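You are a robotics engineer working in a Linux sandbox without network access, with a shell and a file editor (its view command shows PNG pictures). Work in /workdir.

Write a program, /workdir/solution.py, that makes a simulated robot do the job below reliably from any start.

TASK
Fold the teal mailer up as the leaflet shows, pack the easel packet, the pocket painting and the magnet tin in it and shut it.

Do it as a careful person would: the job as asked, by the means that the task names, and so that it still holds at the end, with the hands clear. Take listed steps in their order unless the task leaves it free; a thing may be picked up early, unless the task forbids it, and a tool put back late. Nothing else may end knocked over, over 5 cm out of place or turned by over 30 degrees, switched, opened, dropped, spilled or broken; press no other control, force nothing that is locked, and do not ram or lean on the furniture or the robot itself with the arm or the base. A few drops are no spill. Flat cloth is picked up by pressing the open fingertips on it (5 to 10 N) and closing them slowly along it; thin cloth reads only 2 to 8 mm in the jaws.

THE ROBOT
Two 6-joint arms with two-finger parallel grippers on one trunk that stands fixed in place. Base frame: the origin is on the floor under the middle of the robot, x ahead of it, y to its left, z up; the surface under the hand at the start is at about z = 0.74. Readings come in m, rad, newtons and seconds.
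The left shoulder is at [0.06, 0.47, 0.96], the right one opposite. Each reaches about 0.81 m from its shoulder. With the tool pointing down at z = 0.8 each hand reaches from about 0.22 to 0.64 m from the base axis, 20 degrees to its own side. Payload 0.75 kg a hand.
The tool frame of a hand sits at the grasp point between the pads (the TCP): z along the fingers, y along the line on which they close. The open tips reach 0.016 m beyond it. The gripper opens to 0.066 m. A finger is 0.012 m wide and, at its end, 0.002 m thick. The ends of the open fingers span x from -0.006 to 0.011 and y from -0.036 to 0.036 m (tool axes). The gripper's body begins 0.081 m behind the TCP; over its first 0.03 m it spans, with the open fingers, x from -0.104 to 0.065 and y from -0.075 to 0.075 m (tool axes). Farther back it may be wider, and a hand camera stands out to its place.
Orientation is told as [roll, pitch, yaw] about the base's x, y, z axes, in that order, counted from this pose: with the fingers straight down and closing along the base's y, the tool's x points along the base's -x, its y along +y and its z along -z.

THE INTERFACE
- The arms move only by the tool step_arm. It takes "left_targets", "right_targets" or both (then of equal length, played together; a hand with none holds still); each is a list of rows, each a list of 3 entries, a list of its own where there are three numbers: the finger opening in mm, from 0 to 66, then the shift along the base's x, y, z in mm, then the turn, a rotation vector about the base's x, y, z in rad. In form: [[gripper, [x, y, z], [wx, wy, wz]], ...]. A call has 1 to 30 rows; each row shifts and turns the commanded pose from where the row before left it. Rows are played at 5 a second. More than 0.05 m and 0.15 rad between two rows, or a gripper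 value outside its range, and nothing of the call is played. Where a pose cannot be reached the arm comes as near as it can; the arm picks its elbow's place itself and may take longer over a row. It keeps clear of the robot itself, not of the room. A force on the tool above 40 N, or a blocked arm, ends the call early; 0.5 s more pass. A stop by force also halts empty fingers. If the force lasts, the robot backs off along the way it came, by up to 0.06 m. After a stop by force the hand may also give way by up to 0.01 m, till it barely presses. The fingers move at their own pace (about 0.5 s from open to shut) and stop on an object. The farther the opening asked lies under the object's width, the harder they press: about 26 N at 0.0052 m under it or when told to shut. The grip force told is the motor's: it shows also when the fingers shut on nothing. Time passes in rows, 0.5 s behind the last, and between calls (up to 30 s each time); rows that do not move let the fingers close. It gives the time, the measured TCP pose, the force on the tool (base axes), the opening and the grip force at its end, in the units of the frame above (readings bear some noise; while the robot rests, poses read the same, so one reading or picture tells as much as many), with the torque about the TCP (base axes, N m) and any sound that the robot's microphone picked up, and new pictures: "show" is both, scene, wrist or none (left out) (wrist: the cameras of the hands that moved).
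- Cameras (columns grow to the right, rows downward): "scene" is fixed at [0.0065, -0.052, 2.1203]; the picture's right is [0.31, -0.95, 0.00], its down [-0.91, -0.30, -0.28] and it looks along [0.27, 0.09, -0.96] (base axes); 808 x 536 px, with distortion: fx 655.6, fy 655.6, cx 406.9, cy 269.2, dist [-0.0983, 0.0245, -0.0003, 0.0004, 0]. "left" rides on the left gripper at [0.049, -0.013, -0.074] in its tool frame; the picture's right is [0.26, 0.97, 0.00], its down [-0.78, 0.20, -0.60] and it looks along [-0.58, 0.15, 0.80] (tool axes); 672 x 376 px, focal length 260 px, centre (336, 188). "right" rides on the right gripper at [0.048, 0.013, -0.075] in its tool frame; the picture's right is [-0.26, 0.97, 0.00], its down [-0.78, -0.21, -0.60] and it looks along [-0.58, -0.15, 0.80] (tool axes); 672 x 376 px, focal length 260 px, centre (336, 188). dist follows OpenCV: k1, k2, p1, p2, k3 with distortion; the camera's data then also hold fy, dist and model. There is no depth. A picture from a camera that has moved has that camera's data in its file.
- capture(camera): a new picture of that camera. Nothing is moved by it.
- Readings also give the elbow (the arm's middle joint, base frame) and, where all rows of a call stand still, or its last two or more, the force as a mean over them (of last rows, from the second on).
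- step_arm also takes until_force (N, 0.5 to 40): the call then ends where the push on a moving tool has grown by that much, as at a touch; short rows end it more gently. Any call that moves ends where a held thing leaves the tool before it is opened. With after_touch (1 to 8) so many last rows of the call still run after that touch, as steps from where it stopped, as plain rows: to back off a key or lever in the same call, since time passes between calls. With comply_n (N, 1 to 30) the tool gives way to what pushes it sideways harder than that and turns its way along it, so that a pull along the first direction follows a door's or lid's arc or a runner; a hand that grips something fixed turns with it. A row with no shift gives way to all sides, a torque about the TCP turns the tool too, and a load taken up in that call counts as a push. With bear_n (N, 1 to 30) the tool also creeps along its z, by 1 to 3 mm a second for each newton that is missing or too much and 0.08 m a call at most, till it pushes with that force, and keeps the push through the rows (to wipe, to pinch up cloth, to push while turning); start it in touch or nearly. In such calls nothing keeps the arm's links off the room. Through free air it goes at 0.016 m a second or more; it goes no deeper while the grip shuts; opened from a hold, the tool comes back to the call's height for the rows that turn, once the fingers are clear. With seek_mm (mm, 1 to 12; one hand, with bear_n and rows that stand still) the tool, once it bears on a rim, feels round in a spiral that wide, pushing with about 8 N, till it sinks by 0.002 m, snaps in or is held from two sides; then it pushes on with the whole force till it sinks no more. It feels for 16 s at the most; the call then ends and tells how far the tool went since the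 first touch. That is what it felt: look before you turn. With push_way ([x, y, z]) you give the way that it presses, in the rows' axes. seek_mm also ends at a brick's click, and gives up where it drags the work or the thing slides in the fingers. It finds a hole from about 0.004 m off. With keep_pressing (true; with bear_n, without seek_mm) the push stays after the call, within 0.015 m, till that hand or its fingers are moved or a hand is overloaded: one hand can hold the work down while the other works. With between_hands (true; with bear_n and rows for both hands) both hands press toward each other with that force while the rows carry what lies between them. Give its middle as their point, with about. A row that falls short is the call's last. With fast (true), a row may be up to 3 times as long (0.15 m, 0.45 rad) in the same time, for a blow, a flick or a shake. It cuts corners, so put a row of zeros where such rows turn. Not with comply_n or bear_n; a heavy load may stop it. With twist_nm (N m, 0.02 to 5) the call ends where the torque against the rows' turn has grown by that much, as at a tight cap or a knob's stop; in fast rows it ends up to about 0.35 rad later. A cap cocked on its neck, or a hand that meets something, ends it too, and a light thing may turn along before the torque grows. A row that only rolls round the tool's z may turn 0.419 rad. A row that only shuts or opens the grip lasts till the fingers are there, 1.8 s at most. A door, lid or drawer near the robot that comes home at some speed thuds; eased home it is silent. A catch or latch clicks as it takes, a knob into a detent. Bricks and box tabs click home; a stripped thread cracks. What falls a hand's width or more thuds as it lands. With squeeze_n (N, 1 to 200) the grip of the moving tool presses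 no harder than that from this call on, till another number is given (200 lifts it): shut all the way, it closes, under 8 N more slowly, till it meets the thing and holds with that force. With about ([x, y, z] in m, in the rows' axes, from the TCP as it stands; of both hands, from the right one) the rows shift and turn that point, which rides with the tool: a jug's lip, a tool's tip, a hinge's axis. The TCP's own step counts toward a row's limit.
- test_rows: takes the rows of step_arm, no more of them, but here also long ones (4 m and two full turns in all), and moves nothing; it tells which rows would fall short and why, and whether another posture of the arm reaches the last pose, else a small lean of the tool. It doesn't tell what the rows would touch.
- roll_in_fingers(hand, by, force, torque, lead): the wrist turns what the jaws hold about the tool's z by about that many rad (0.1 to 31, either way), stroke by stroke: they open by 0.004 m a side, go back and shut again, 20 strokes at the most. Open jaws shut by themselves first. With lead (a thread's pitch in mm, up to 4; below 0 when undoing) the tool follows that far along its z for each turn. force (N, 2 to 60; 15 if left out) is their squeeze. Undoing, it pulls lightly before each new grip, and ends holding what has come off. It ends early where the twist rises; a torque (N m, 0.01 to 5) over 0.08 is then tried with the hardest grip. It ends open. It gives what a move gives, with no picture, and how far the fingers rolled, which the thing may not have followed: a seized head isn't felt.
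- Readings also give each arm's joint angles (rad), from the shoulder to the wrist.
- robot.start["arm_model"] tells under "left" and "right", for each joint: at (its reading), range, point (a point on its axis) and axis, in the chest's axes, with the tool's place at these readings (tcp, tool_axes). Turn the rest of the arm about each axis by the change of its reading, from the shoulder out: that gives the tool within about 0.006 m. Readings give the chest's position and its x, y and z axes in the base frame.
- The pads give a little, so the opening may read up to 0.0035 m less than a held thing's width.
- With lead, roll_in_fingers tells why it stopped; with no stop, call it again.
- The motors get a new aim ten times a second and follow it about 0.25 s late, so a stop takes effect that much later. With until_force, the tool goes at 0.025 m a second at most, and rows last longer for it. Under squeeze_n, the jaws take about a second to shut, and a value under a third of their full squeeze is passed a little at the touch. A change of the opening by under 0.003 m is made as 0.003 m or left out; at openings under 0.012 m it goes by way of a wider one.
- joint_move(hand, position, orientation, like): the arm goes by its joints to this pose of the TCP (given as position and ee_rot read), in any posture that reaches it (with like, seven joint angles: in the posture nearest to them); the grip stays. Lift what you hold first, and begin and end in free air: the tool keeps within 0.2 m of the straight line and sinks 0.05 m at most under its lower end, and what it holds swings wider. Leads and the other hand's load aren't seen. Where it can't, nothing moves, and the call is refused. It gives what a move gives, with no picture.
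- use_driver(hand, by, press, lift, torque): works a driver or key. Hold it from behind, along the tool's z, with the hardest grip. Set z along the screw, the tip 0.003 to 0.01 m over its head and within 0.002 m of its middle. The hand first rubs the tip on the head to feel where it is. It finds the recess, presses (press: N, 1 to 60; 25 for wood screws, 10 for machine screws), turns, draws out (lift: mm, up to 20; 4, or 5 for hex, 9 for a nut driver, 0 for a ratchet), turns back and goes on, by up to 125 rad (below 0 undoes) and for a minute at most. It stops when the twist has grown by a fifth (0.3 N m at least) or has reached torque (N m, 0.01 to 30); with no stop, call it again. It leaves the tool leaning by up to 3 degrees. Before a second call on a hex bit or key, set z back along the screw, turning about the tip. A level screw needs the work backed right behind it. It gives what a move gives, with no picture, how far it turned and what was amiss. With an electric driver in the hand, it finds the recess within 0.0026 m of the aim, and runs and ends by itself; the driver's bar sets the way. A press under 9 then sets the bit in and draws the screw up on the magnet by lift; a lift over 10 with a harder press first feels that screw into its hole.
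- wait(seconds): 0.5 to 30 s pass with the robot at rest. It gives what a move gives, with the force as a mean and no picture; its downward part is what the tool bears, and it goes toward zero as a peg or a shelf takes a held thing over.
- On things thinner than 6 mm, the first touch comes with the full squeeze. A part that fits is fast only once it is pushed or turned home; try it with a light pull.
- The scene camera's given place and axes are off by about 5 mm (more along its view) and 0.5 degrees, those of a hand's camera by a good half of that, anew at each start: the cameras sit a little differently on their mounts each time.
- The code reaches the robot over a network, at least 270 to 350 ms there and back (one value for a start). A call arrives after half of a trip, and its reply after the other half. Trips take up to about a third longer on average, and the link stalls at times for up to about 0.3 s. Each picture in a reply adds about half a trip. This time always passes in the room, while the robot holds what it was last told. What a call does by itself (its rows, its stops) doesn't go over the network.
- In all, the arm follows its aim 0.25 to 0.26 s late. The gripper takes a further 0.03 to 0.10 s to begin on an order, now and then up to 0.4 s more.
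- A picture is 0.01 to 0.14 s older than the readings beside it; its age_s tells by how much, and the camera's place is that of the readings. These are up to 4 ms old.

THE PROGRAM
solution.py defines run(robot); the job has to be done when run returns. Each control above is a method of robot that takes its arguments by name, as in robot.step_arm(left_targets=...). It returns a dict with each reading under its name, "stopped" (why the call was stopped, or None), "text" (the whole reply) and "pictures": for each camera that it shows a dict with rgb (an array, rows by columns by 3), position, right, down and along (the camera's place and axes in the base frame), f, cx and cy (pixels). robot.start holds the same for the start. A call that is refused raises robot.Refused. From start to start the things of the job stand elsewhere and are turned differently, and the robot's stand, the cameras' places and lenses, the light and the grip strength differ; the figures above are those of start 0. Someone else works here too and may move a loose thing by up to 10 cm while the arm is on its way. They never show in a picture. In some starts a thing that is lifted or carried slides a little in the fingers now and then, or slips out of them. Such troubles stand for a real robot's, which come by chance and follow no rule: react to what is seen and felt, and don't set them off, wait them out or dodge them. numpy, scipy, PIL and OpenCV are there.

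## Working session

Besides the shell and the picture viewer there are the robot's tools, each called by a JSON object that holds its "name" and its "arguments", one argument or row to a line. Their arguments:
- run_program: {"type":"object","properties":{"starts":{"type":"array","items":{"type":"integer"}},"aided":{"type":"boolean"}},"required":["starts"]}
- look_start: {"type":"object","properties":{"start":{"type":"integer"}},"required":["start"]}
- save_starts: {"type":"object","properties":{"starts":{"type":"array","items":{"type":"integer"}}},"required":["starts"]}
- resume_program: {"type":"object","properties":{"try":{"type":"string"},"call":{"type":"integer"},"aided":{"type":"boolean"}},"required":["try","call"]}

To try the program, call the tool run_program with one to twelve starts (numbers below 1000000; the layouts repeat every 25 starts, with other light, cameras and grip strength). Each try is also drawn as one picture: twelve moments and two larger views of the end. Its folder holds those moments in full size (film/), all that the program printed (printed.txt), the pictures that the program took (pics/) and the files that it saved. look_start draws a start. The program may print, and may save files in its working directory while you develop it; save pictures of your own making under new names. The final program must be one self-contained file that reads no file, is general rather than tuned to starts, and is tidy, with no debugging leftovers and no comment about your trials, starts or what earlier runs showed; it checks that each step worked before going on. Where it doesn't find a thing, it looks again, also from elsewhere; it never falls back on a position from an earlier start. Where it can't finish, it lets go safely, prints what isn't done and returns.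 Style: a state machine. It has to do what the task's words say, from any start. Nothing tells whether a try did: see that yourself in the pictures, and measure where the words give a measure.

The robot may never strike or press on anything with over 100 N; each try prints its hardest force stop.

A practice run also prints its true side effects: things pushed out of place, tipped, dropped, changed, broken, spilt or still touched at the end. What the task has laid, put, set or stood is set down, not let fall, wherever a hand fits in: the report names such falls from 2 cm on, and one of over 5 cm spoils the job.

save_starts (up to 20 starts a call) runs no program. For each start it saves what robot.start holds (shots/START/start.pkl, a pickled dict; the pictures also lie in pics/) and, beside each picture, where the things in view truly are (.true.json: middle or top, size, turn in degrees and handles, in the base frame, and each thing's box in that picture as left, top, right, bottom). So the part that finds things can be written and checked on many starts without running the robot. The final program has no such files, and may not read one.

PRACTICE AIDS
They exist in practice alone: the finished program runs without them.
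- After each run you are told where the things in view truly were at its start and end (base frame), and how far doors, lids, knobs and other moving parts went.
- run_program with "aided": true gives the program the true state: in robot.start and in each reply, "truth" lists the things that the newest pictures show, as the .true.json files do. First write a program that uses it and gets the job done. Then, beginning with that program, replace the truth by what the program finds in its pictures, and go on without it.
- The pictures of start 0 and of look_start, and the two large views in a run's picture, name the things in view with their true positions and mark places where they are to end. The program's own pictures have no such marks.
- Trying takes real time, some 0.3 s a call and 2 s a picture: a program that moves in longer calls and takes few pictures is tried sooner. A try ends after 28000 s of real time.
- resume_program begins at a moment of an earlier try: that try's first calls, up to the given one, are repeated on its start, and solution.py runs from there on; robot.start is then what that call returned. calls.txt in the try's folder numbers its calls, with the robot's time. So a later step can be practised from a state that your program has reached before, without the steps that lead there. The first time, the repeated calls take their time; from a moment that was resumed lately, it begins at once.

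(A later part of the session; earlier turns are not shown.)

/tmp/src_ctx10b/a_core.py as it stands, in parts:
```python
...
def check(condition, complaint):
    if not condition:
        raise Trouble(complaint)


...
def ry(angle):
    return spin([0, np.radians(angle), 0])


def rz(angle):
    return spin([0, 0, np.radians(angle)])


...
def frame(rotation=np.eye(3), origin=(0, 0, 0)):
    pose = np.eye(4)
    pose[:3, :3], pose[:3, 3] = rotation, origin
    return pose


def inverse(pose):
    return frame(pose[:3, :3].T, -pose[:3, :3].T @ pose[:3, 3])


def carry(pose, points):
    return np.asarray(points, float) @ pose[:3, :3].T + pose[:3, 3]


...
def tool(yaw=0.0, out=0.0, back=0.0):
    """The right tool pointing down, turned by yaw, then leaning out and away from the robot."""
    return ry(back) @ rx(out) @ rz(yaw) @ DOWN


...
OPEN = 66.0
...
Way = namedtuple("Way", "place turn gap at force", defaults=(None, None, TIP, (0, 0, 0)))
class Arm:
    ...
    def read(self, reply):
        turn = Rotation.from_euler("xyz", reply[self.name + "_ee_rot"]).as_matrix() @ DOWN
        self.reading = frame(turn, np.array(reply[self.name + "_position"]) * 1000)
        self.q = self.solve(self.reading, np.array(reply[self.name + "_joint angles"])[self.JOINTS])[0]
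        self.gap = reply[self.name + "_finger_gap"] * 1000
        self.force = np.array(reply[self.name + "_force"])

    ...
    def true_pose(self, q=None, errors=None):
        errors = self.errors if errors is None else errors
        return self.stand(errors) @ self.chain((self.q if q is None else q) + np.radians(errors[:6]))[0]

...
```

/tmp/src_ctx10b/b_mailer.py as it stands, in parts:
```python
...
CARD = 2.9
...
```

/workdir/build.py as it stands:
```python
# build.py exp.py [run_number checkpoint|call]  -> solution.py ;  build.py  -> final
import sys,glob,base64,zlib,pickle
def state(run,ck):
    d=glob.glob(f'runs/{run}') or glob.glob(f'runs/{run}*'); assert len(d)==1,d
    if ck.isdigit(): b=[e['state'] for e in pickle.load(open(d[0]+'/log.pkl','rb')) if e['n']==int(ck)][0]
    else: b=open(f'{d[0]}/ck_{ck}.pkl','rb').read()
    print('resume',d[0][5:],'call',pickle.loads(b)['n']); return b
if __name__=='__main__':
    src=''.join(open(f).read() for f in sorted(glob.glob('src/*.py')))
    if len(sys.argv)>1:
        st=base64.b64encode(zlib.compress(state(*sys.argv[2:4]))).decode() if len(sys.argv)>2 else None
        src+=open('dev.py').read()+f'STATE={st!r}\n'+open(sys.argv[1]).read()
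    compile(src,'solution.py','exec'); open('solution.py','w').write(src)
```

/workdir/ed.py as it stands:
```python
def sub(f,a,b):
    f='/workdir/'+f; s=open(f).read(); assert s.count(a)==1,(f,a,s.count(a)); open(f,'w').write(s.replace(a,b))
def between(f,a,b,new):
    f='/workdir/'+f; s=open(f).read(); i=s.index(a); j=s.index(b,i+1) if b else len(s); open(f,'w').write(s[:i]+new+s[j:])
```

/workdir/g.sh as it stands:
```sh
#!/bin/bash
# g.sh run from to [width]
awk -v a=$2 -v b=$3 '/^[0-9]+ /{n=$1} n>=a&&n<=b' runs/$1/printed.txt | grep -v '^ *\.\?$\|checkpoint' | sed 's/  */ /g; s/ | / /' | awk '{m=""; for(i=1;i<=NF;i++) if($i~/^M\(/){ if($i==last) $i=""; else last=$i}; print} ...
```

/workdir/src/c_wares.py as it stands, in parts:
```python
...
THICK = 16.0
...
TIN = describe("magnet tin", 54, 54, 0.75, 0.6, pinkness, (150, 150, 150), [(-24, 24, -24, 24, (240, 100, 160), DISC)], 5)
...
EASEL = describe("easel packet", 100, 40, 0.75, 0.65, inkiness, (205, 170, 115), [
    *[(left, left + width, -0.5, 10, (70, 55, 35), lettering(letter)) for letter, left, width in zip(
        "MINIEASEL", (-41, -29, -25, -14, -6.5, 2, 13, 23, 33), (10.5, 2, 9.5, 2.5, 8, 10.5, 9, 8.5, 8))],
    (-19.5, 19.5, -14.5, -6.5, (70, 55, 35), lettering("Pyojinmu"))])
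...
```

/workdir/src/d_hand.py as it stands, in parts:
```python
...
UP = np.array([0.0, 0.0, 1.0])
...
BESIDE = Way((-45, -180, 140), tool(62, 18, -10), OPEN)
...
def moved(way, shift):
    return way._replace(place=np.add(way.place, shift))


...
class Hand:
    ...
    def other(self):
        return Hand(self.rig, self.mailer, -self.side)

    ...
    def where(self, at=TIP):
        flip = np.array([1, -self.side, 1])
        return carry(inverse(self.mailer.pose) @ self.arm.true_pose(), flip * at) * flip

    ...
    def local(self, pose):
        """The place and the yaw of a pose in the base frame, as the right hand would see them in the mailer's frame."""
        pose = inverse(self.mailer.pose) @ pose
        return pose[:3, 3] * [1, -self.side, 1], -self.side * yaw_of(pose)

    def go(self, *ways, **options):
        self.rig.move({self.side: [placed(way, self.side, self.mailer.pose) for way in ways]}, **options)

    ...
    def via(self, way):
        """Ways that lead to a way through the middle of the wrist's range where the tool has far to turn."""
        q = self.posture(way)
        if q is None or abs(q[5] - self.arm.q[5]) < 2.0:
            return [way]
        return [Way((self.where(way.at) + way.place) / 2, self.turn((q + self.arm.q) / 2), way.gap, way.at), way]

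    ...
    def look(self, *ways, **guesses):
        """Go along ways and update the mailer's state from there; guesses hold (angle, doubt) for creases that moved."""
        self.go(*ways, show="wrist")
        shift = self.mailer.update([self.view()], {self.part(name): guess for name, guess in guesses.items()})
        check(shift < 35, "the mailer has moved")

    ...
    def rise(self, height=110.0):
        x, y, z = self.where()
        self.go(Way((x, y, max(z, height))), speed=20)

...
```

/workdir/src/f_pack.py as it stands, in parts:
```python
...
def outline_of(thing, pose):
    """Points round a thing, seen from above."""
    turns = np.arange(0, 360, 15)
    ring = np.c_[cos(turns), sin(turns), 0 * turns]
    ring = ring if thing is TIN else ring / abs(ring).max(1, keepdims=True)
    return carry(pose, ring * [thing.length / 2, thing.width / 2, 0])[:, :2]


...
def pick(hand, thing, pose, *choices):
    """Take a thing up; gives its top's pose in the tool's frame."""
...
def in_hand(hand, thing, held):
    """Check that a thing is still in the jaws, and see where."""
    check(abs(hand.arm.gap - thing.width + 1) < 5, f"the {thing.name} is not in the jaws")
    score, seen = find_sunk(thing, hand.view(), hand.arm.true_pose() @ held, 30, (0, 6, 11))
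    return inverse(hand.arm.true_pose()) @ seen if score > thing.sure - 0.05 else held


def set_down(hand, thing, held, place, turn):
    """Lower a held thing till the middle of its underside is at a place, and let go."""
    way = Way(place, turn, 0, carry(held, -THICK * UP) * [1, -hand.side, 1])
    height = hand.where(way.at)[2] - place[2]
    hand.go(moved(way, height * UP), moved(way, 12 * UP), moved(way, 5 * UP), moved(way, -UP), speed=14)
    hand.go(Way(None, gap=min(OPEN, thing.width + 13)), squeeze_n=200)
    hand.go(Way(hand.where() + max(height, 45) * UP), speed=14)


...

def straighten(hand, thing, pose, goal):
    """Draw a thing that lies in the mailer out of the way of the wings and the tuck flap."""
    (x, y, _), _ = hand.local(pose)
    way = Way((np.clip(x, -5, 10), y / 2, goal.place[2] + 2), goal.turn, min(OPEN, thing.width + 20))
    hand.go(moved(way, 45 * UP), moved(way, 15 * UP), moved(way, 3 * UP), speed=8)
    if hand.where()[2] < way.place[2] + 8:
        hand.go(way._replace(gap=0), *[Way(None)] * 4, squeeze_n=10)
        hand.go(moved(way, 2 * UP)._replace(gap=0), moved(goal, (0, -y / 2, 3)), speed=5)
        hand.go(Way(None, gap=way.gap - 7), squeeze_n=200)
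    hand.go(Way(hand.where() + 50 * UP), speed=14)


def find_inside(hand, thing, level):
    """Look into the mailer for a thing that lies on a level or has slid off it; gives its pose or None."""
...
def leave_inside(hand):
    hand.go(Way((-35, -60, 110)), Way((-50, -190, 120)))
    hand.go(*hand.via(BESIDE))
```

```bash
cd /workdir; cat > /tmp/e.py <<'EOF'
exec(open('/workdir/ed.py').read())
between('src/f_pack.py','def set_down','def straighten','''def lower(hand, held, place, turn):
    """Lower a held thing till the middle of its underside is at a place; tells whether it got there."""
    way = Way(place, turn, 0, carry(held, -THICK * UP) * [1, -hand.side, 1])
    height = hand.where(way.at)[2] - place[2]
    hand.go(moved(way, height * UP), moved(way, 12 * UP), moved(way, 5 * UP), moved(way, -UP), speed=14)
    return hand.where(way.at)[2] < place[2] + 12


def release(hand, thing):
    hand.go(Way(None, gap=min(OPEN, thing.width + 13)), squeeze_n=200)
    hand.go(Way(hand.where() + 50 * UP), speed=14)


def set_aside(hand, thing, pose, goal, others):
    held = pick(hand, thing, pose, [(out, back) for out in (0, -9, 9) for back in (0, -20, 20, -33, 33)], others, goal)
    (_, yaw), (place, goal_yaw) = hand.local(hand.arm.true_pose() @ held), hand.local(goal)
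    lower(hand, held, place - THICK * UP, rz(0 if thing is TIN else goal_yaw - yaw) @ hand.turn())
    release(hand, thing)
    hand.rise(140)


def pack(hand, thing, pose, level, others):
    """Lay a thing in the middle of the mailer, on top of what is there up to a level."""
    crosswise = thing.length > 85
    yaw, lean = (-90, -17) if crosswise else (180, -13)
    place, turn = np.array([5, 0, level + (7.5 if crosswise else 0)]), tool(yaw, 0, lean)
    held = pick(hand, thing, pose, [(0, 0 if crosswise else 13)], others)
    x, y, z = hand.where()
    hand.go(Way((x, min(y, -300), z)), Way((min(x, 0), min(y, -300), z)))
    hand.go(*hand.via(Way((-25, -255, z), tool(yaw - 15 * np.sign(yaw), 0, lean))))
    hand.other.look(BESIDE)
    hand.go(Way((-25, -175, 106)), Way((-25, -25, 106), turn))
    for _ in range(2):
        hand.go(Way((0, 0, 92)), show="wrist")
        held = in_hand(hand, thing, held)
        hand.other.look(BESIDE)
        if lower(hand, held, place, turn):
            break
    check(abs(hand.arm.gap - thing.width + 1) < 5, f"the {thing.name} is not in the jaws")
    release(hand, thing)
    hand.rise(92)
    pose = find_inside(hand, thing, level)
    if pose is not None:
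        x, y = outline_of(thing, inverse(hand.mailer.pose) @ pose).T
        if x.min() < -44 or abs(y).max() > 70:
            straighten(hand, thing, pose, Way(place, turn, 0))
    leave_inside(hand)
    check(pose is not None, f"the {thing.name} is not to be seen in the mailer")


''')
sub('src/f_pack.py','''        hand.go(Way(None, gap=way.gap - 7), squeeze_n=200)
    hand.go(Way(hand.where() + 50 * UP), speed=14)
''','''    release(hand, thing)
''')
EOF
python /tmp/e.py
cat > e1.py <<'EOF'
def experiment(job,L,R):
    hand,thing,level=R,EASEL,CARD+32
    place,turn=np.array([5,0,level+7.5]),tool(-90,0,-17)
    R.go(Way(None),show='wrist')
    P=job.mailer.pose@frame(ry(-17)@rz(90),R.where()+13*UP)
    held=in_hand(R,thing,inverse(R.arm.true_pose())@P)
    print(lower(hand,held,place+[0,0,6],turn))
    print(lower(hand,held,place+[3,21,0],rz(12)@turn)); release(hand,thing); hand.rise(92)
    pose = find_inside(hand, thing, level)
    straighten(hand, thing, pose, Way(place, turn, 0))
    pose = find_inside(hand, thing, level)
EOF
python build.py e1.py 067_start54 easel
```

```text
resume 067_start54 call 371
```

{"name": "resume_program", "arguments": {
  "try": "067_start54",
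  "call": 371,
  "aided": true
}}

```text
start 54: the program ran to its end; ended at 1019 s after 13 calls; force stops 0; side effects: none; picture: runs/068_start54/film.png
truly, at the start (base frame, m): teal mailer middle [0.272, 0.058, 0.75], turned -90.0 degrees; easel packet middle [0.423, -0.292, 0.757], turned 98.0 degrees; teal mailer inside top [0.276, 0.058, 0.752], turned -90.0 degrees; pocket painting middle [0.421, 0.414, 0.757], turned -57.0 degrees; magnet tin middle [0.473, 0.247, 0.757], turned 162.0 degrees; teal mailer right back ear middle [0.36, -0.05, 0.75], turned to 0.0 degrees (shut 90.0, open 0.0); teal mailer right outer wall middle [0.273, -0.065, 0.75], turned to -0.0 degrees (shut 90.0, open 0.0); teal mailer back wall middle [0.36, 0.059, 0.75], turned to -0.0 degrees (shut 90.0, open 0.0); teal mailer right wall top middle [0.273, -0.103, 0.75], turned to -0.0 degrees (shut 90.0, open 0.0); packing board middle [0.352, 0.059, 0.744], turned -90.0 degrees; teal mailer right lid wing middle [0.448, -0.043, 0.75], turned to 0.0 degrees (shut 90.0, open 0.0); teal mailer right inner wall middle [0.273, -0.14, 0.75], turned to 0.0 degrees (shut 90.0, open 0.0); teal mailer lid middle [0.447, 0.06, 0.75], turned to -0.0 degrees (shut 90.0, open 0.0); teal mailer front wall middle [0.183, 0.058, 0.75], turned to 0.0 degrees (shut 90.0, open 0.0); teal mailer left back ear middle [0.358, 0.168, 0.75], turned to 0.0 degrees (shut 90.0, open 0.0); teal mailer tuck flap middle [0.53, 0.06, 0.75], turned to -0.0 degrees (shut 90.0, open 0.0)
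truly, at the end (base frame, m): teal mailer middle [0.36, -0.012, 0.75], turned -88.0 degrees; easel packet middle [0.365, -0.011, 0.792], turned -83.0 degrees; teal mailer inside top [0.364, -0.012, 0.752], turned -88.0 degrees; pocket painting middle [0.364, -0.011, 0.76], turned -177.0 degrees; magnet tin middle [0.367, -0.012, 0.776], turned 48.0 degrees; teal mailer lid middle [0.416, -0.009, 0.872], turned to -1.1 degrees (shut 90.0, open 0.0); teal mailer front wall middle [0.306, -0.014, 0.785], turned to 89.4 degrees (shut 90.0, open 0.0); teal mailer right wall top middle [0.363, -0.097, 0.82], turned to 85.5 degrees (shut 90.0, open 0.0); teal mailer left wall top middle [0.356, 0.073, 0.819], turned to 93.1 degrees (shut 90.0, open 0.0); teal mailer back wall middle [0.414, -0.01, 0.785], turned to 89.4 degrees (shut 90.0, open 0.0); teal mailer tuck flap middle [0.418, -0.009, 0.955], turned to -0.0 degrees (shut 90.0, open 0.0); teal mailer right inner wall middle [0.363, -0.093, 0.786], turned to 93.9 degrees (shut 90.0, open 0.0); teal mailer right front ear middle [0.333, -0.098, 0.784], turned to 89.5 degrees (shut 90.0, open 0.0); teal mailer right outer wall middle [0.364, -0.1, 0.785], turned to 89.6 degrees (shut 90.0, open 0.0); teal mailer left outer wall middle [0.356, 0.077, 0.785], turned to 89.6 degrees (shut 90.0, open 0.0); teal mailer right lid wing middle [0.42, -0.112, 0.872], turned to 0.0 degrees (shut 90.0, open 0.0)
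truly, parts that move: teal mailer right back ear turns from 90 (shut) to 0 (open) degrees: 0 at the start, 0 to 89.5 on the way, 89.5 at the end; teal mailer right outer wall turns from 90 (shut) to 0 (open) degrees: -0 at the start, -0 to 89.6 on the way, 89.6 at the end; teal mailer back wall turns from 90 (shut) to 0 (open) degrees: -0 at the start, -0 to 89.4 on the way, 89.4 at the end; teal mailer right wall top turns from 90 (shut) to 0 (open) degrees: -0 at the start, -0 to 85.5 on the way, 85.5 at the end; teal mailer right lid wing turns from 90 (shut) to 0 (open) degrees: 0 at the start, 0 to 0 on the way, 0 at the end; teal mailer right inner wall turns from 90 (shut) to 0 (open) degrees: 0 at the start, 0 to 93.9 on the way, 93.9 at the end; teal mailer lid turns from 90 (shut) to 0 (open) degrees: -0 at the start, -1.1 to -0 on the way, -1.1 at the end; teal mailer front wall turns from 90 (shut) to 0 (open) degrees: 0 at the start, 0 to 89.4 on the way, 89.4 at the end
                                                                                                                                                                                                                                                                                                                                                                                                                                                                                                                                                                                                                                                                                                                                                                                                                                                                                                                                                                                                                                                                                                                                                                                                                                                                                                                                                                                                                                                       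                                                                                                                                                                                                                                                                                                                                                                                                                                                                                                                                                                                                                                                                                                                                                                                                                                                                                                                                                                                                                                                                                                                                           .
```

```bash
cd /workdir; ./g.sh 068_start54 372 390 130 | grep -v -E ",(27|11|93|88|87)\) y"
```

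```text
372 - r(1,0,92) e(1,-1,0) F(-3,-5,0) g38.7 M(360,-12)y2 F=89 RT=86 B=89 LT=93 RI=94 RO=90 LO=90 
 find easel 0.63 (367,-9,96) y-88 [(362,-15,94) y-87 t17]
 find easel 0.95 (369,-17,91) y-88 [(362,-15,94) y-87 t17]
 find easel 0.86 (370,-20,86) y-88 [(362,-15,94) y-87 t17]
373 lower r(5,4,56) e(2,-2,-1) F(0,1,2) g38.7 
True
374 r(4,22,48) e(0,-5,-3) F(-2,-4,2) g38.7 
True
375 release r(4,22,47) e(-1,-5,-3) F(0,-2,0) g52.8 
376 r(3,22,96) e(0,0,-2) F(0,1,-2) g52.8 
377 - r(3,21,94) e(0,-1,-2) F(0,0,1) g52.8 
378 find_inside r(-13,-2,103) e(2,-2,-2) F(4,7,-1) g65.8  RFe=90 RBe=90
 find easel 0.96 (377,10,43) y-76 [(369,10,43) y-76 t0]
379 straighten r(8,8,47) e(0,-1,-1) F(0,-1,2) g59.6 
380 r(9,8,43) e(1,-1,-1) F(0,2,3) g42.0 
381 r(4,-11,44) e(-1,-1,-2) F(4,7,-3) g41.8 
382 release r(4,-12,44) e(-1,-3,-1) F(2,3,-2) g52.8 
383 r(5,-11,94) e(1,2,0) F(1,0,-4) g52.8 
384 find_inside r(-15,2,107) e(0,2,2) F(0,1,-4) g65.8 
 find easel 0.96 (373,-11,43) y-84 [(365,-11,43) y-83 t0]
```

```bash
cd /workdir; cat > /tmp/e.py <<'EOF'
exec(open('/workdir/ed.py').read())
sub('src/f_pack.py','''        if lower(hand, held, place, turn):
            break
''','''        down = lower(hand, held, place, turn)
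        if down:
            break
''')
sub('src/f_pack.py','check(pose is not None, f"the {thing.name} is not to be seen in the mailer")','check(down or pose is not None, f"the {thing.name} did not go into the mailer")')
EOF
python /tmp/e.py; sed -i "/TRIES/d" e.py; python build.py e.py; timeout 500 python dry.py | tail -5; cat src/e_steps.py
```

```text
83 - r[  72. -113.  122.] ro-2.7 
84 - r[  -5. -283.  195.] ro-0.3 
Trouble in the step 'find the flat mailer': the flat mailer is not to be seen.
UNDONE ['find the flat mailer', 'make room for the work', 'fold the back ears', 'raise the back wall', 'raise the front wall', 'fold the front ears', 'make room for the work', 'raise the right side wall', 'roll the right side wall in', 'raise the left side wall and roll it in', 'pack the pocket painting, the magnet tin and the easel packet', "fold the lid's wings and tuck flap", 'shut the lid']
rows 1176


# ----------------------------------------------------------------- folding

SIDE = ("outer", "top", "inner", "front_ear", "back_ear")
TO_SIDE = [Way(place, tool(0, 0, -50), 40) for place in ((-50, -85, 92), (-6, -85, 55))]
TO_FRONT = [Way(place, tool(-90, 32), OPEN) for place in ((-90, -160, 110), (-85, 30, 86), (-55, 48, 58))]
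BY_EAR = Way((55, -165, 95), tool(0, 15), OPEN)


def hold_in_line(hand):
    """Hold the flat back wall down, in line with the other hand's push on its ear."""
    spots = [(-50, tool(90, 30)), (-62, tool(90, 35)), (-74, tool(90, 38))]
    if hand.angle("back_ear") > 30:
        spots = [(-18, tool(-90, 17))]
    y, turn = max(spots, key=lambda spot: min(0.2, hand.ease(Way((88, spot[0], 40), spot[1]))))
    hand.hold(88, y, turn, 50, 16)


def lift_back_ear(hand):
    hand.look(BY_EAR)
    hand.lift_edge("back_ear", (85, -135.2), tool(0, 12), 44)
    hand.look(BY_EAR, back_ear=(15, 10))
    check(hand.angle("back_ear") > 8, "a back ear did not lift")


def fold_back_ear(hand, last):
    def way(angle):
        turn = tool(0, np.interp(angle, [60, 150], [40, 32]))
        return Way(hand.on("back_ear", (85, -123, 0), back_ear=angle), turn, 40, (3, -20, 16))

    first = max(4, hand.angle("back_ear") - 20)
    hand.go(moved(way(first), (0, -28, 35)), moved(way(first), (0, -23, 0)), speed=15)
    hand.go(*map(way, span(first, last)), speed=7)
    hand.pause(3)
    hand.go(*map(way, span(last, 60, 18)), moved(way(60), (0, -25, 45)))
    hand.look(BY_EAR, back_ear=(90, 15))


def pinch_ear(hand, lean, ear=90.0, point=(78, -119)):
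    """Pinch the standing back ear; gives the way that holds it at any angle of the back wall."""
    def grip(wall, gap=0.0, rise=0.0):
        turn = ry(-wall) @ rx(90 - ear) @ tool(0, 0, max(lean + first, wall - 47) - rise / 6)
        place = hand.on("back_ear", (*point, CARD / 2), back_ear=ear, back=wall)
        return Way(place - rise * turn[:, 2], turn, gap, (3, 0, 11))

    first = hand.angle("back")
    hand.look(grip(first, 50, 60), back=(first, 4))
    first = hand.angle("back")
    hand.go(grip(first, 50), speed=15)
    hand.go(grip(first))
    check(0.7 < hand.arm.gap < 6, "the back ear is not in the jaws")
    return grip


def slide_by_ear(hand, goal):
    grip, wall = pinch_ear(hand, -5), hand.angle("back")
    hand.drag(grip(wall), goal)
    hand.go(grip(wall, 50))
    hand.look(grip(wall, 50, 60), back=(wall, 4))


def raise_back(hand):
    first = hand.angle("back")
    lean = min(15, 5 + first / 2, 42 - first)
    last = min(97, first + lean + 60)
    grip, rest = pinch_ear(hand, lean), 0.62 * (last - 20)
    hand.go(*map(grip, span(hand.angle("back"), last, 5)), speed=7)
    hand.pause(6)
    hand.go(*map(grip, span(last, rest)), speed=10)
    hand.go(grip(rest, 50))
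    hand.look(grip(rest, 50, 60), Way((60, -130, 110), tool(0, 20, -10)), back=(rest, 12), lid=(0, 4))


def behind_front(hand, angle, push=0.0):
    """The way on which a finger drives the front wall: against its edge at first, later behind it."""
    depth = np.interp(angle, [50, 75], [0, 14])
    place = hand.on("front", (depth - 123, -42, 0), front=angle)
    turn = tool(-87, np.interp(angle, [40, 90], [3, 25]), np.interp(angle, [45, 120], [-14, -8]))
    return Way(place, turn, 30, (3, depth / 10 - 16.4, 2 + depth), push * np.array([cos(angle), 0, -sin(angle)]))


def lift_front(hand):
    hand.look(READY)
    hand.go(Way((-120, -70, 70), tool(-70, 5, -5), 30))
    hand.lift_edge("front", (-123, -40), tool(-87, 4, -12), 46, push=14, step=5)
    hand.look(Way((-125, -60, 70), tool(-80, 5, -5), OPEN), front=(15, 10))


def raise_front(hand):
    first = hand.angle("front")
    start = moved(behind_front(hand, first), (-8, 0, 0))
    hand.go(moved(start, (0, 0, 25)), start, speed=15)
    hand.go(*[behind_front(hand, angle, np.interp(angle, [40, 60], [3, 0])) for angle in span(first, 100, 5)], speed=8)
    hand.pause(1)
    hand.look(behind_front(hand, 80), behind_front(hand, 60), Way((-105, -45, 45)), Way((-95, -70, 110), tool(-30, 10, 5), OPEN), front=(45, 20))
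    check(hand.angle("front") > 32, "the front wall did not rise")


def crease_front(hand, last=148):
    first = hand.angle("front") - 10
    start = behind_front(hand, first)
    hand.go(moved(start, (0, 0, 35)), start)
    hand.go(*[behind_front(hand, angle) for angle in span(first, last)], speed=10)
    hand.pause(7)
    hand.go(*[behind_front(hand, angle) for angle in span(last, 70, 18)], Way((-70, -60, 105)))
    hand.look(READY, front=(85, 15), front_ear=(-15, 10), **{hand.other.part("front ear"): (-15, 10)})


def fold_front_ear(hand, last=168):
    def way(angle):
        turn = tool(0, np.interp(angle, [20, 70, 120], [0, 22, 30]), np.interp(angle, [20, 70, 120], [-25, 0, 11]))
        return Way(hand.on("front_ear", (-65, -125, -3.5), front_ear=angle, front=84), turn, 0)

    first = hand.angle("front_ear")
    start = way(first - 30)
    hand.go(moved(start, start.turn[:, 2] * -85), start)
    hand.go(*map(way, span(first - 10, last)), speed=7)
    hand.pause(3)
    hand.go(*map(way, span(last, 60, 18)), Way((-20, -140, 100), tool(0, 15, 10)))
    hand.look(READY, front=(80, 6), front_ear=(95, 30))


def right_front(hand):
    def way(angle):
        return Way(hand.on("front", (-108, -62, -4.5), front=angle), tool(0, 12, -25), 0)

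    first = hand.angle("front") - 14
    hand.go(moved(way(first), (-20, 0, 45)), way(first))
    hand.go(*map(way, span(first, 94)), speed=6)
    hand.pause(1.5)
    hand.go(way(75), moved(way(75), (-20, 0, 45)))
    hand.look(READY, front=(87, 6))


def lift_side(hand):
    hand.look(Way((-20, -215, 90), tool(0, 12), OPEN))
    hand.lift_edge("inner", (0, -231.8), tool(0, 12), 54)
    hand.look(Way((-20, -225, 90), tool(0, 20), OPEN), inner=(15, 10))
    check(hand.angle("inner") > 7, "a side wall did not lift")


def raise_side(hand):
    def way(outer, inner):
        place = hand.on("inner", (0, -200, 0), outer=outer, inner=inner)
        return Way(place, tool(0, np.interp(outer, [10, 70], [40, 32])), 50, (3, -25, 16))

    bent = hand.angle("inner") + 12
    hand.go(moved(way(0, 0), (0, -60, 45)), moved(way(0, 0), (0, -38, 6)), speed=20)
    hand.go(way(0, 8), *[way(outer, bent) for outer in span(0, 90)], speed=10)
    hand.pause(3)
    hand.go(*[way(outer, bent - 12) for outer in span(80, 25, 20)], Way((-10, -215, 110)))
    hand.look(Way((-50, -215, 150), tool(0, 20, 5), OPEN), outer=(40, 20), inner=(bent - 12, 6))
    check(hand.angle("outer") > 25, "a side wall did not rise")


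def hold_back(hand, wall=87):
    """Hold the back wall up by its ear, a little short of upright, so that a side wall has room to roll in."""
    grip = pinch_ear(hand, 43 - hand.angle("back"), 80, (109, -107))
    hand.go(*map(grip, span(hand.angle("back"), wall, 5)), grip(wall)._replace(force=-10 * UP), speed=7)
    hand.mailer.angles.update({"back": wall, hand.part("back ear"): 80})
    return grip


def lower_back(hand, grip, wall=46):
    hand.go(*map(grip, span(hand.angle("back"), wall, 5)), speed=5)
    hand.mailer.angles["back"] = wall


def right_back_ear(hand, last=106):
    def way(angle):
        return Way(hand.on("back_ear", (95, -122, -4.5), back_ear=angle), tool(-30, 10, -25), 0)

    first = hand.angle("back_ear") - 20
    hand.go(moved(way(first), (-20, -25, 35)), way(first))
    hand.go(*map(way, span(first, last)), speed=6)
    hand.pause(1)
    hand.go(moved(way(60), (-20, -25, 35)), speed=15)
    hand.look(BESIDE, back_ear=(90, 8))


def astride(z, gap, out=0.0):
    """The way that has one finger on the outside of the side wall and the other inside the mailer."""
    return Way((-10, -89, z), tool(180, out, -8), gap, (3, max(gap, 9) / 2, 16))


def roll_side(hand):
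    gap, bent = 20.0, hand.angle("inner") + 8

    def way(outer, top=0.0):
        height = np.interp(outer + bent, [88, 100], [58, 0])
        place = hand.on("inner", (-10, -173.5 - height, 0), outer=outer, top=top, inner=bent)
        thickness = np.interp(height, [0, 45, 58], [1.5, 19.5, 23])
        turn = tool(np.interp(outer, [40, 75], [165, 180]), np.interp(top, [40, 90], [17, 12]), -8)
        return Way(place, turn, gap, (3, -gap / 2 - thickness, 16 - 0.93 * height))

    first = min(hand.angle("outer"), 88 - bent)
    hand.go(Way((-20, -215, 150), tool(90, 15), gap), moved(way(first), (0, -25, 70)), moved(way(first), (0, -25, 0)))
    hand.go(*map(way, span(first, 91, 5)), speed=10)
    hand.go(*[way(91, top) for top in span(15, 90, 16)], speed=3)
    hand.go(astride(55, 22, 8), astride(45, 26, 8), astride(30, 34, 8), astride(16, 38, 8), speed=4)


def set_tabs(hand):
    """Pinch the double wall shut at its foot and wipe it down, till its tabs click into their slots."""
    for force in (14, 17, 20):
        hand.squeeze(*[astride(17, gap, gap / 5) for gap in (33, 28, 23, 18, 13, 0)])
        hand.go(*[astride(17, 0)] * 3, squeeze_n=force - 5)
        hand.go(astride(8, 0)._replace(force=-force * UP), speed=1.5)
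        hand.go(astride(8, 0))
        hand.go(Way(None, gap=38), squeeze_n=200)
        if hand.rig.clicks >= 2:
            break
        hand.go(astride(17, 38, 6), speed=4)
    hand.rise(95)
    check(hand.rig.clicks, "the tabs of a side wall did not click")


def press_ridge(hand):
    way = Way((-5, -83, 72), tool(90, 5, -22), 0)
    hand.look(Way((-25, -100, 100), tool(150, 10, -20), OPEN), **dict.fromkeys(SIDE, (90, 2)))
    check(hand.angle("outer") > 80, "a side wall has sprung open")
    hand.go(moved(way, (-5, 0, 15)))
    hand.go(way, speed=4)
    for force in (8, 16, 26):
        hand.go(way._replace(force=-force * UP))
    hand.go(way, moved(way, (-8, 0, 25)), speed=10)
    hand.mailer.lock([hand.part(name) for name in SIDE])


def hold_wall(hand, path, force=8.0):
    hand.look(BESIDE)
    hand.go(*path[:-1])
    hand.go(path[-1], speed=15)
    hand.go(Way(None, gap=0))
    check(0.7 < hand.arm.gap < 13, "the wall is not in the jaws")
    hand.go(Way(None, force=-force * UP))


def leave_wall(hand, path):
    hand.go(Way(None))
    hand.go(Way(None, gap=path[-1].gap))
    hand.go(path[-2], speed=15)
    hand.look(*path[-2::-1], BESIDE)
```

{"name": "run_program", "arguments": {
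  "starts": [42,46,57,63,64,65,66,68,69,70,73,74],
  "aided": true
}}

```text
start 42: the program ran to its end; ended at 1187 s after 417 calls; force stops 0; side effects: none; picture: runs/069_start42/film.png
truly, at the start (base frame, m): teal mailer middle [0.38, 0.126, 0.75], turned -88.0 degrees; easel packet middle [0.431, -0.226, 0.757], turned -136.0 degrees; teal mailer inside top [0.384, 0.126, 0.752], turned -88.0 degrees; pocket painting middle [0.559, 0.343, 0.757], turned 85.0 degrees; magnet tin middle [0.576, 0.463, 0.757], turned -72.0 degrees; teal mailer right front ear middle [0.297, 0.015, 0.75], turned to -0.0 degrees (shut 90.0, open 0.0); teal mailer left inner wall middle [0.375, 0.324, 0.75], turned to 0.0 degrees (shut 90.0, open 0.0); teal mailer left wall top middle [0.376, 0.287, 0.75], turned to 0.0 degrees (shut 90.0, open 0.0); teal mailer right outer wall middle [0.384, 0.003, 0.75], turned to -0.0 degrees (shut 90.0, open 0.0); teal mailer right wall top middle [0.385, -0.035, 0.75], turned to -0.0 degrees (shut 90.0, open 0.0); teal mailer left outer wall middle [0.377, 0.249, 0.75], turned to -0.0 degrees (shut 90.0, open 0.0); teal mailer right inner wall middle [0.386, -0.072, 0.75], turned to 0.0 degrees (shut 90.0, open 0.0); teal mailer front wall middle [0.292, 0.123, 0.75], turned to 0.0 degrees (shut 90.0, open 0.0); teal mailer left back ear middle [0.464, 0.237, 0.75], turned to 0.0 degrees (shut 90.0, open 0.0); teal mailer left front ear middle [0.29, 0.232, 0.75], turned to -0.0 degrees (shut 90.0, open 0.0); teal mailer right back ear middle [0.471, 0.019, 0.75], turned to 0.0 degrees (shut 90.0, open 0.0)
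truly, at the end (base frame, m): teal mailer right wall top middle [0.379, -0.097, 0.82], turned to 87.1 degrees (shut 90.0, open 0.0); teal mailer left wall top middle [0.361, 0.072, 0.819], turned to 93.7 degrees (shut 90.0, open 0.0); teal mailer right outer wall middle [0.379, -0.1, 0.785], turned to 89.6 degrees (shut 90.0, open 0.0); teal mailer right lid wing middle [0.38, -0.089, 0.792], turned to 89.2 degrees (shut 90.0, open 0.0); teal mailer right inner wall middle [0.379, -0.093, 0.786], turned to 92.3 degrees (shut 90.0, open 0.0); teal mailer left lid wing middle [0.364, 0.065, 0.792], turned to 89.1 degrees (shut 90.0, open 0.0); teal mailer left outer wall middle [0.361, 0.076, 0.785], turned to 89.6 degrees (shut 90.0, open 0.0); teal mailer left inner wall middle [0.362, 0.069, 0.785], turned to 85.7 degrees (shut 90.0, open 0.0); teal mailer lid middle [0.371, -0.012, 0.817], turned to 91.5 degrees (shut 90.0, open 0.0); teal mailer front wall middle [0.316, -0.018, 0.785], turned to 89.3 degrees (shut 90.0, open 0.0); teal mailer tuck flap middle [0.319, -0.018, 0.784], turned to 88.1 degrees (shut 90.0, open 0.0); teal mailer back wall middle [0.423, -0.007, 0.785], turned to 91.0 degrees (shut 90.0, open 0.0); packing board middle [0.462, 0.128, 0.744], turned -88.0 degrees
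truly, parts that move: teal mailer right front ear turns from 90 (shut) to 0 (open) degrees: -0 at the start, -7.3 to 165.5 on the way, 89.5 at the end; teal mailer left inner wall turns from 90 (shut) to 0 (open) degrees: 0 at the start, 0 to 105.9 on the way, 85.7 at the end; teal mailer left wall top turns from 90 (shut) to 0 (open) degrees: 0 at the start, 0 to 99.3 on the way, 93.7 at the end; teal mailer right outer wall turns from 90 (shut) to 0 (open) degrees: -0 at the start, -0 to 90.8 on the way, 89.6 at the end; teal mailer right wall top turns from 90 (shut) to 0 (open) degrees: -0 at the start, -0 to 88.2 on the way, 87.1 at the end; teal mailer left outer wall turns from 90 (shut) to 0 (open) degrees: -0 at the start, -0 to 90.5 on the way, 89.6 at the end; teal mailer right inner wall turns from 90 (shut) to 0 (open) degrees: 0 at the start, 0 to 103.7 on the way, 92.3 at the end; teal mailer front wall turns from 90 (shut) to 0 (open) degrees: 0 at the start, 0 to 138.6 on the way, 89.3 at the end
                                                                                                                                                                                                                                                                                                                                                                                                                                                                                                                                                                                                                                                                                                                                                                                                                                                                                                                                                                                                                                                                                                                                                                                                                                                                                                                                                                                                                         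                                                                                                                                                                                                                                                                                                                                                                                                                                                                                                                                                                                                                                                                                                                                                                                                                                                                                                                                                                                                                                                                                                                                                                         .

start 46: the program ran to its end; ended at 1312 s after 472 calls; force stops 0; side effects: none; picture: runs/069_start46/film.png
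truly, at the start (base frame, m): teal mailer middle [0.287, 0.128, 0.75], turned -90.0 degrees; easel packet middle [0.396, -0.192, 0.757], turned -176.0 degrees; teal mailer inside top [0.291, 0.128, 0.752], turned -90.0 degrees; pocket painting middle [0.319, 0.44, 0.757], turned 84.0 degrees; magnet tin middle [0.504, 0.391, 0.757], turned -64.0 degrees; teal mailer right back ear middle [0.374, 0.019, 0.75], turned to 0.0 degrees (shut 90.0, open 0.0); teal mailer right outer wall middle [0.287, 0.005, 0.75], turned to 0.0 degrees (shut 90.0, open 0.0); teal mailer right wall top middle [0.287, -0.033, 0.75], turned to -0.0 degrees (shut 90.0, open 0.0); teal mailer right inner wall middle [0.286, -0.07, 0.75], turned to -0.0 degrees (shut 90.0, open 0.0); teal mailer right lid wing middle [0.462, 0.024, 0.75], turned to 0.0 degrees (shut 90.0, open 0.0); teal mailer back wall middle [0.376, 0.127, 0.75], turned to -0.0 degrees (shut 90.0, open 0.0); packing board middle [0.367, 0.128, 0.744], turned -90.0 degrees; teal mailer right front ear middle [0.2, 0.02, 0.75], turned to -0.0 degrees (shut 90.0, open 0.0); teal mailer lid middle [0.463, 0.127, 0.75], turned to -0.0 degrees (shut 90.0, open 0.0); teal mailer left inner wall middle [0.289, 0.326, 0.75], turned to -0.0 degrees (shut 90.0, open 0.0); teal mailer left wall top middle [0.288, 0.289, 0.75], turned to -0.0 degrees (shut 90.0, open 0.0)
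truly, at the end (base frame, m): teal mailer left wall top middle [0.362, 0.067, 0.82], turned to 85.1 degrees (shut 90.0, open 0.0); teal mailer right wall top middle [0.376, -0.103, 0.82], turned to 85.6 degrees (shut 90.0, open 0.0); teal mailer left lid wing middle [0.365, 0.059, 0.792], turned to 89.2 degrees (shut 90.0, open 0.0); teal mailer left outer wall middle [0.362, 0.07, 0.785], turned to 89.6 degrees (shut 90.0, open 0.0); teal mailer left inner wall middle [0.362, 0.063, 0.786], turned to 94.3 degrees (shut 90.0, open 0.0); teal mailer right outer wall middle [0.376, -0.106, 0.785], turned to 89.6 degrees (shut 90.0, open 0.0); teal mailer right lid wing middle [0.377, -0.095, 0.792], turned to 89.2 degrees (shut 90.0, open 0.0); teal mailer right inner wall middle [0.375, -0.099, 0.786], turned to 93.8 degrees (shut 90.0, open 0.0); packing board middle [0.37, 0.127, 0.744], turned -90.0 degrees; teal mailer lid middle [0.369, -0.018, 0.817], turned to 91.5 degrees (shut 90.0, open 0.0); teal mailer front wall middle [0.315, -0.022, 0.785], turned to 89.3 degrees (shut 90.0, open 0.0); teal mailer tuck flap middle [0.318, -0.022, 0.784], turned to 88.1 degrees (shut 90.0, open 0.0); teal mailer back wall middle [0.422, -0.014, 0.785], turned to 91.0 degrees (shut 90.0, open 0.0); mailer leaflet middle [0.712, 0.1, 0.873], turned -92.0 degrees
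truly, parts that move: teal mailer right back ear turns from 90 (shut) to 0 (open) degrees: 0 at the start, 0 to 153.5 on the way, 89.5 at the end; teal mailer right outer wall turns from 90 (shut) to 0 (open) degrees: 0 at the start, 0 to 90.5 on the way, 89.6 at the end; teal mailer right wall top turns from 90 (shut) to 0 (open) degrees: -0 at the start, -0.2 to 97.9 on the way, 85.6 at the end; teal mailer right inner wall turns from 90 (shut) to 0 (open) degrees: -0 at the start, -0 to 107.1 on the way, 93.8 at the end; teal mailer right lid wing turns from 90 (shut) to 0 (open) degrees: 0 at the start, 0 to 146.3 on the way, 89.2 at the end; teal mailer back wall turns from 90 (shut) to 0 (open) degrees: -0 at the start, -0.1 to 91.1 on the way, 91 at the end; teal mailer right front ear turns from 90 (shut) to 0 (open) degrees: -0 at the start, -21.9 to 165.7 on the way, 89.5 at the end; teal mailer lid turns from 90 (shut) to 0 (open) degrees: -0 at the start, -1.7 to 91.5 on the way, 91.5 at the end
                                                                                                                                                                                                                                                                                                                                                                                                                                                                                                                                                                                                                                                                                                                                                                                                                                                                                                                                                                                                                                                                                                                                                                                                                                                                                                                                                                                                                               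                                                                                                                                                                                                                                                                                                                                                                                                                                                                                                                                                                                                                                                                                                                                                                                                                                                                                                                                                                                                                                                                                                                                                                   .

start 57: the program ran to its end; ended at 1275 s after 455 calls; force stops 0; side effects: none; picture: runs/069_start57/film.png
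truly, at the start (base frame, m): teal mailer middle [0.335, -0.022, 0.75], turned -89.0 degrees; easel packet middle [0.507, -0.342, 0.757], turned 120.0 degrees; teal mailer inside top [0.339, -0.021, 0.752], turned -89.0 degrees; pocket painting middle [0.376, 0.3, 0.757], turned -100.0 degrees; magnet tin middle [0.545, 0.206, 0.757], turned 7.0 degrees; teal mailer left inner wall middle [0.331, 0.176, 0.75], turned to -0.0 degrees (shut 90.0, open 0.0); teal mailer left wall top middle [0.332, 0.139, 0.75], turned to -0.0 degrees (shut 90.0, open 0.0); teal mailer left outer wall middle [0.332, 0.101, 0.75], turned to 0.0 degrees (shut 90.0, open 0.0); teal mailer left back ear middle [0.42, 0.089, 0.75], turned to 0.0 degrees (shut 90.0, open 0.0); teal mailer right outer wall middle [0.337, -0.145, 0.75], turned to 0.0 degrees (shut 90.0, open 0.0); teal mailer left front ear middle [0.245, 0.086, 0.75], turned to -0.0 degrees (shut 90.0, open 0.0); teal mailer right wall top middle [0.338, -0.182, 0.75], turned to -0.0 degrees (shut 90.0, open 0.0); teal mailer left lid wing middle [0.508, 0.084, 0.75], turned to 0.0 degrees (shut 90.0, open 0.0); teal mailer right front ear middle [0.25, -0.132, 0.75], turned to -0.0 degrees (shut 90.0, open 0.0); teal mailer right inner wall middle [0.338, -0.22, 0.75], turned to -0.0 degrees (shut 90.0, open 0.0); teal mailer right back ear middle [0.424, -0.129, 0.75], turned to 0.0 degrees (shut 90.0, open 0.0)
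truly, at the end (base frame, m): teal mailer right wall top middle [0.368, -0.09, 0.82], turned to 85.5 degrees (shut 90.0, open 0.0); teal mailer left wall top middle [0.352, 0.08, 0.82], turned to 84.8 degrees (shut 90.0, open 0.0); teal mailer right lid wing middle [0.369, -0.082, 0.792], turned to 89.2 degrees (shut 90.0, open 0.0); teal mailer right outer wall middle [0.368, -0.093, 0.785], turned to 89.6 degrees (shut 90.0, open 0.0); teal mailer right inner wall middle [0.367, -0.086, 0.786], turned to 93.8 degrees (shut 90.0, open 0.0); teal mailer left lid wing middle [0.354, 0.072, 0.792], turned to 89.2 degrees (shut 90.0, open 0.0); teal mailer left outer wall middle [0.352, 0.083, 0.785], turned to 89.6 degrees (shut 90.0, open 0.0); teal mailer left inner wall middle [0.352, 0.076, 0.786], turned to 94.6 degrees (shut 90.0, open 0.0); teal mailer lid middle [0.36, -0.005, 0.817], turned to 91.5 degrees (shut 90.0, open 0.0); teal mailer front wall middle [0.306, -0.01, 0.785], turned to 89.3 degrees (shut 90.0, open 0.0); teal mailer tuck flap middle [0.309, -0.01, 0.784], turned to 88.1 degrees (shut 90.0, open 0.0); teal mailer back wall middle [0.413, 0.0, 0.785], turned to 91.1 degrees (shut 90.0, open 0.0); packing board middle [0.418, -0.021, 0.744], turned -89.0 degrees
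truly, parts that move: teal mailer left inner wall turns from 90 (shut) to 0 (open) degrees: -0 at the start, -0 to 105.1 on the way, 94.6 at the end; teal mailer left wall top turns from 90 (shut) to 0 (open) degrees: -0 at the start, -0.2 to 98.1 on the way, 84.8 at the end; teal mailer left outer wall turns from 90 (shut) to 0 (open) degrees: 0 at the start, 0 to 90.4 on the way, 89.6 at the end; teal mailer left back ear turns from 90 (shut) to 0 (open) degrees: 0 at the start, 0 to 154.7 on the way, 89.5 at the end; teal mailer right outer wall turns from 90 (shut) to 0 (open) degrees: 0 at the start, 0 to 90.7 on the way, 89.6 at the end; teal mailer left front ear turns from 90 (shut) to 0 (open) degrees: -0 at the start, -24.6 to 166.9 on the way, 89.5 at the end; teal mailer right wall top turns from 90 (shut) to 0 (open) degrees: -0 at the start, -0.2 to 98.1 on the way, 85.5 at the end; teal mailer left lid wing turns from 90 (shut) to 0 (open) degrees: 0 at the start, 0 to 146.3 on the way, 89.2 at the end
                                                                                                                                                                                                                                                                                                                                                                                                                                                                                                                                                                                                                                                                                                                                                                                                                                                                                                                                                                                                                                                                                                                                                                                                                                                                                                                                                                                                                     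                                                                                                                                                                                                                                                                                                                                                                                                                                                                                                                                                                                                                                                                                                                                                                                                                                                                                                                                                                                                                                                                                                                                                                             .

start 63: the program ran to its end; ended at 1183 s after 420 calls; force stops 0; side effects: none; picture: runs/069_start63/film.png
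truly, at the start (base frame, m): teal mailer middle [0.327, -0.079, 0.75], turned -89.0 degrees; easel packet middle [0.475, -0.365, 0.757], turned 144.0 degrees; teal mailer inside top [0.331, -0.079, 0.752], turned -89.0 degrees; pocket painting middle [0.417, 0.222, 0.757], turned -47.0 degrees; magnet tin middle [0.544, 0.205, 0.757], turned 26.0 degrees; teal mailer left wall top middle [0.326, 0.082, 0.75], turned to -0.0 degrees (shut 90.0, open 0.0); teal mailer left inner wall middle [0.326, 0.12, 0.75], turned to -0.0 degrees (shut 90.0, open 0.0); teal mailer left front ear middle [0.239, 0.03, 0.75], turned to -0.0 degrees (shut 90.0, open 0.0); teal mailer left outer wall middle [0.326, 0.044, 0.75], turned to 0.0 degrees (shut 90.0, open 0.0); teal mailer right outer wall middle [0.329, -0.202, 0.75], turned to 0.0 degrees (shut 90.0, open 0.0); teal mailer right wall top middle [0.329, -0.239, 0.75], turned to -0.0 degrees (shut 90.0, open 0.0); teal mailer right front ear middle [0.241, -0.188, 0.75], turned to -0.0 degrees (shut 90.0, open 0.0); teal mailer right inner wall middle [0.329, -0.277, 0.75], turned to -0.0 degrees (shut 90.0, open 0.0); teal mailer right back ear middle [0.416, -0.187, 0.75], turned to 0.0 degrees (shut 90.0, open 0.0); teal mailer front wall middle [0.239, -0.079, 0.75], turned to 0.0 degrees (shut 90.0, open 0.0); teal mailer left back ear middle [0.414, 0.031, 0.75], turned to 0.0 degrees (shut 90.0, open 0.0)
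truly, at the end (base frame, m): teal mailer left wall top middle [0.365, 0.07, 0.819], turned to 93.6 degrees (shut 90.0, open 0.0); teal mailer right wall top middle [0.379, -0.1, 0.82], turned to 88.9 degrees (shut 90.0, open 0.0); teal mailer left outer wall middle [0.364, 0.073, 0.785], turned to 89.6 degrees (shut 90.0, open 0.0); teal mailer left lid wing middle [0.367, 0.061, 0.792], turned to 91.7 degrees (shut 90.0, open 0.0); teal mailer left inner wall middle [0.365, 0.066, 0.785], turned to 85.8 degrees (shut 90.0, open 0.0); teal mailer right outer wall middle [0.379, -0.103, 0.785], turned to 89.6 degrees (shut 90.0, open 0.0); teal mailer right lid wing middle [0.38, -0.092, 0.792], turned to 89.2 degrees (shut 90.0, open 0.0); teal mailer right inner wall middle [0.378, -0.096, 0.786], turned to 90.5 degrees (shut 90.0, open 0.0); teal mailer lid middle [0.372, -0.015, 0.817], turned to 91.4 degrees (shut 90.0, open 0.0); teal mailer front wall middle [0.317, -0.019, 0.785], turned to 89.3 degrees (shut 90.0, open 0.0); teal mailer tuck flap middle [0.32, -0.019, 0.784], turned to 88.2 degrees (shut 90.0, open 0.0); packing board middle [0.409, -0.078, 0.744], turned -89.0 degrees; teal mailer back wall middle [0.425, -0.011, 0.785], turned to 91.1 degrees (shut 90.0, open 0.0)
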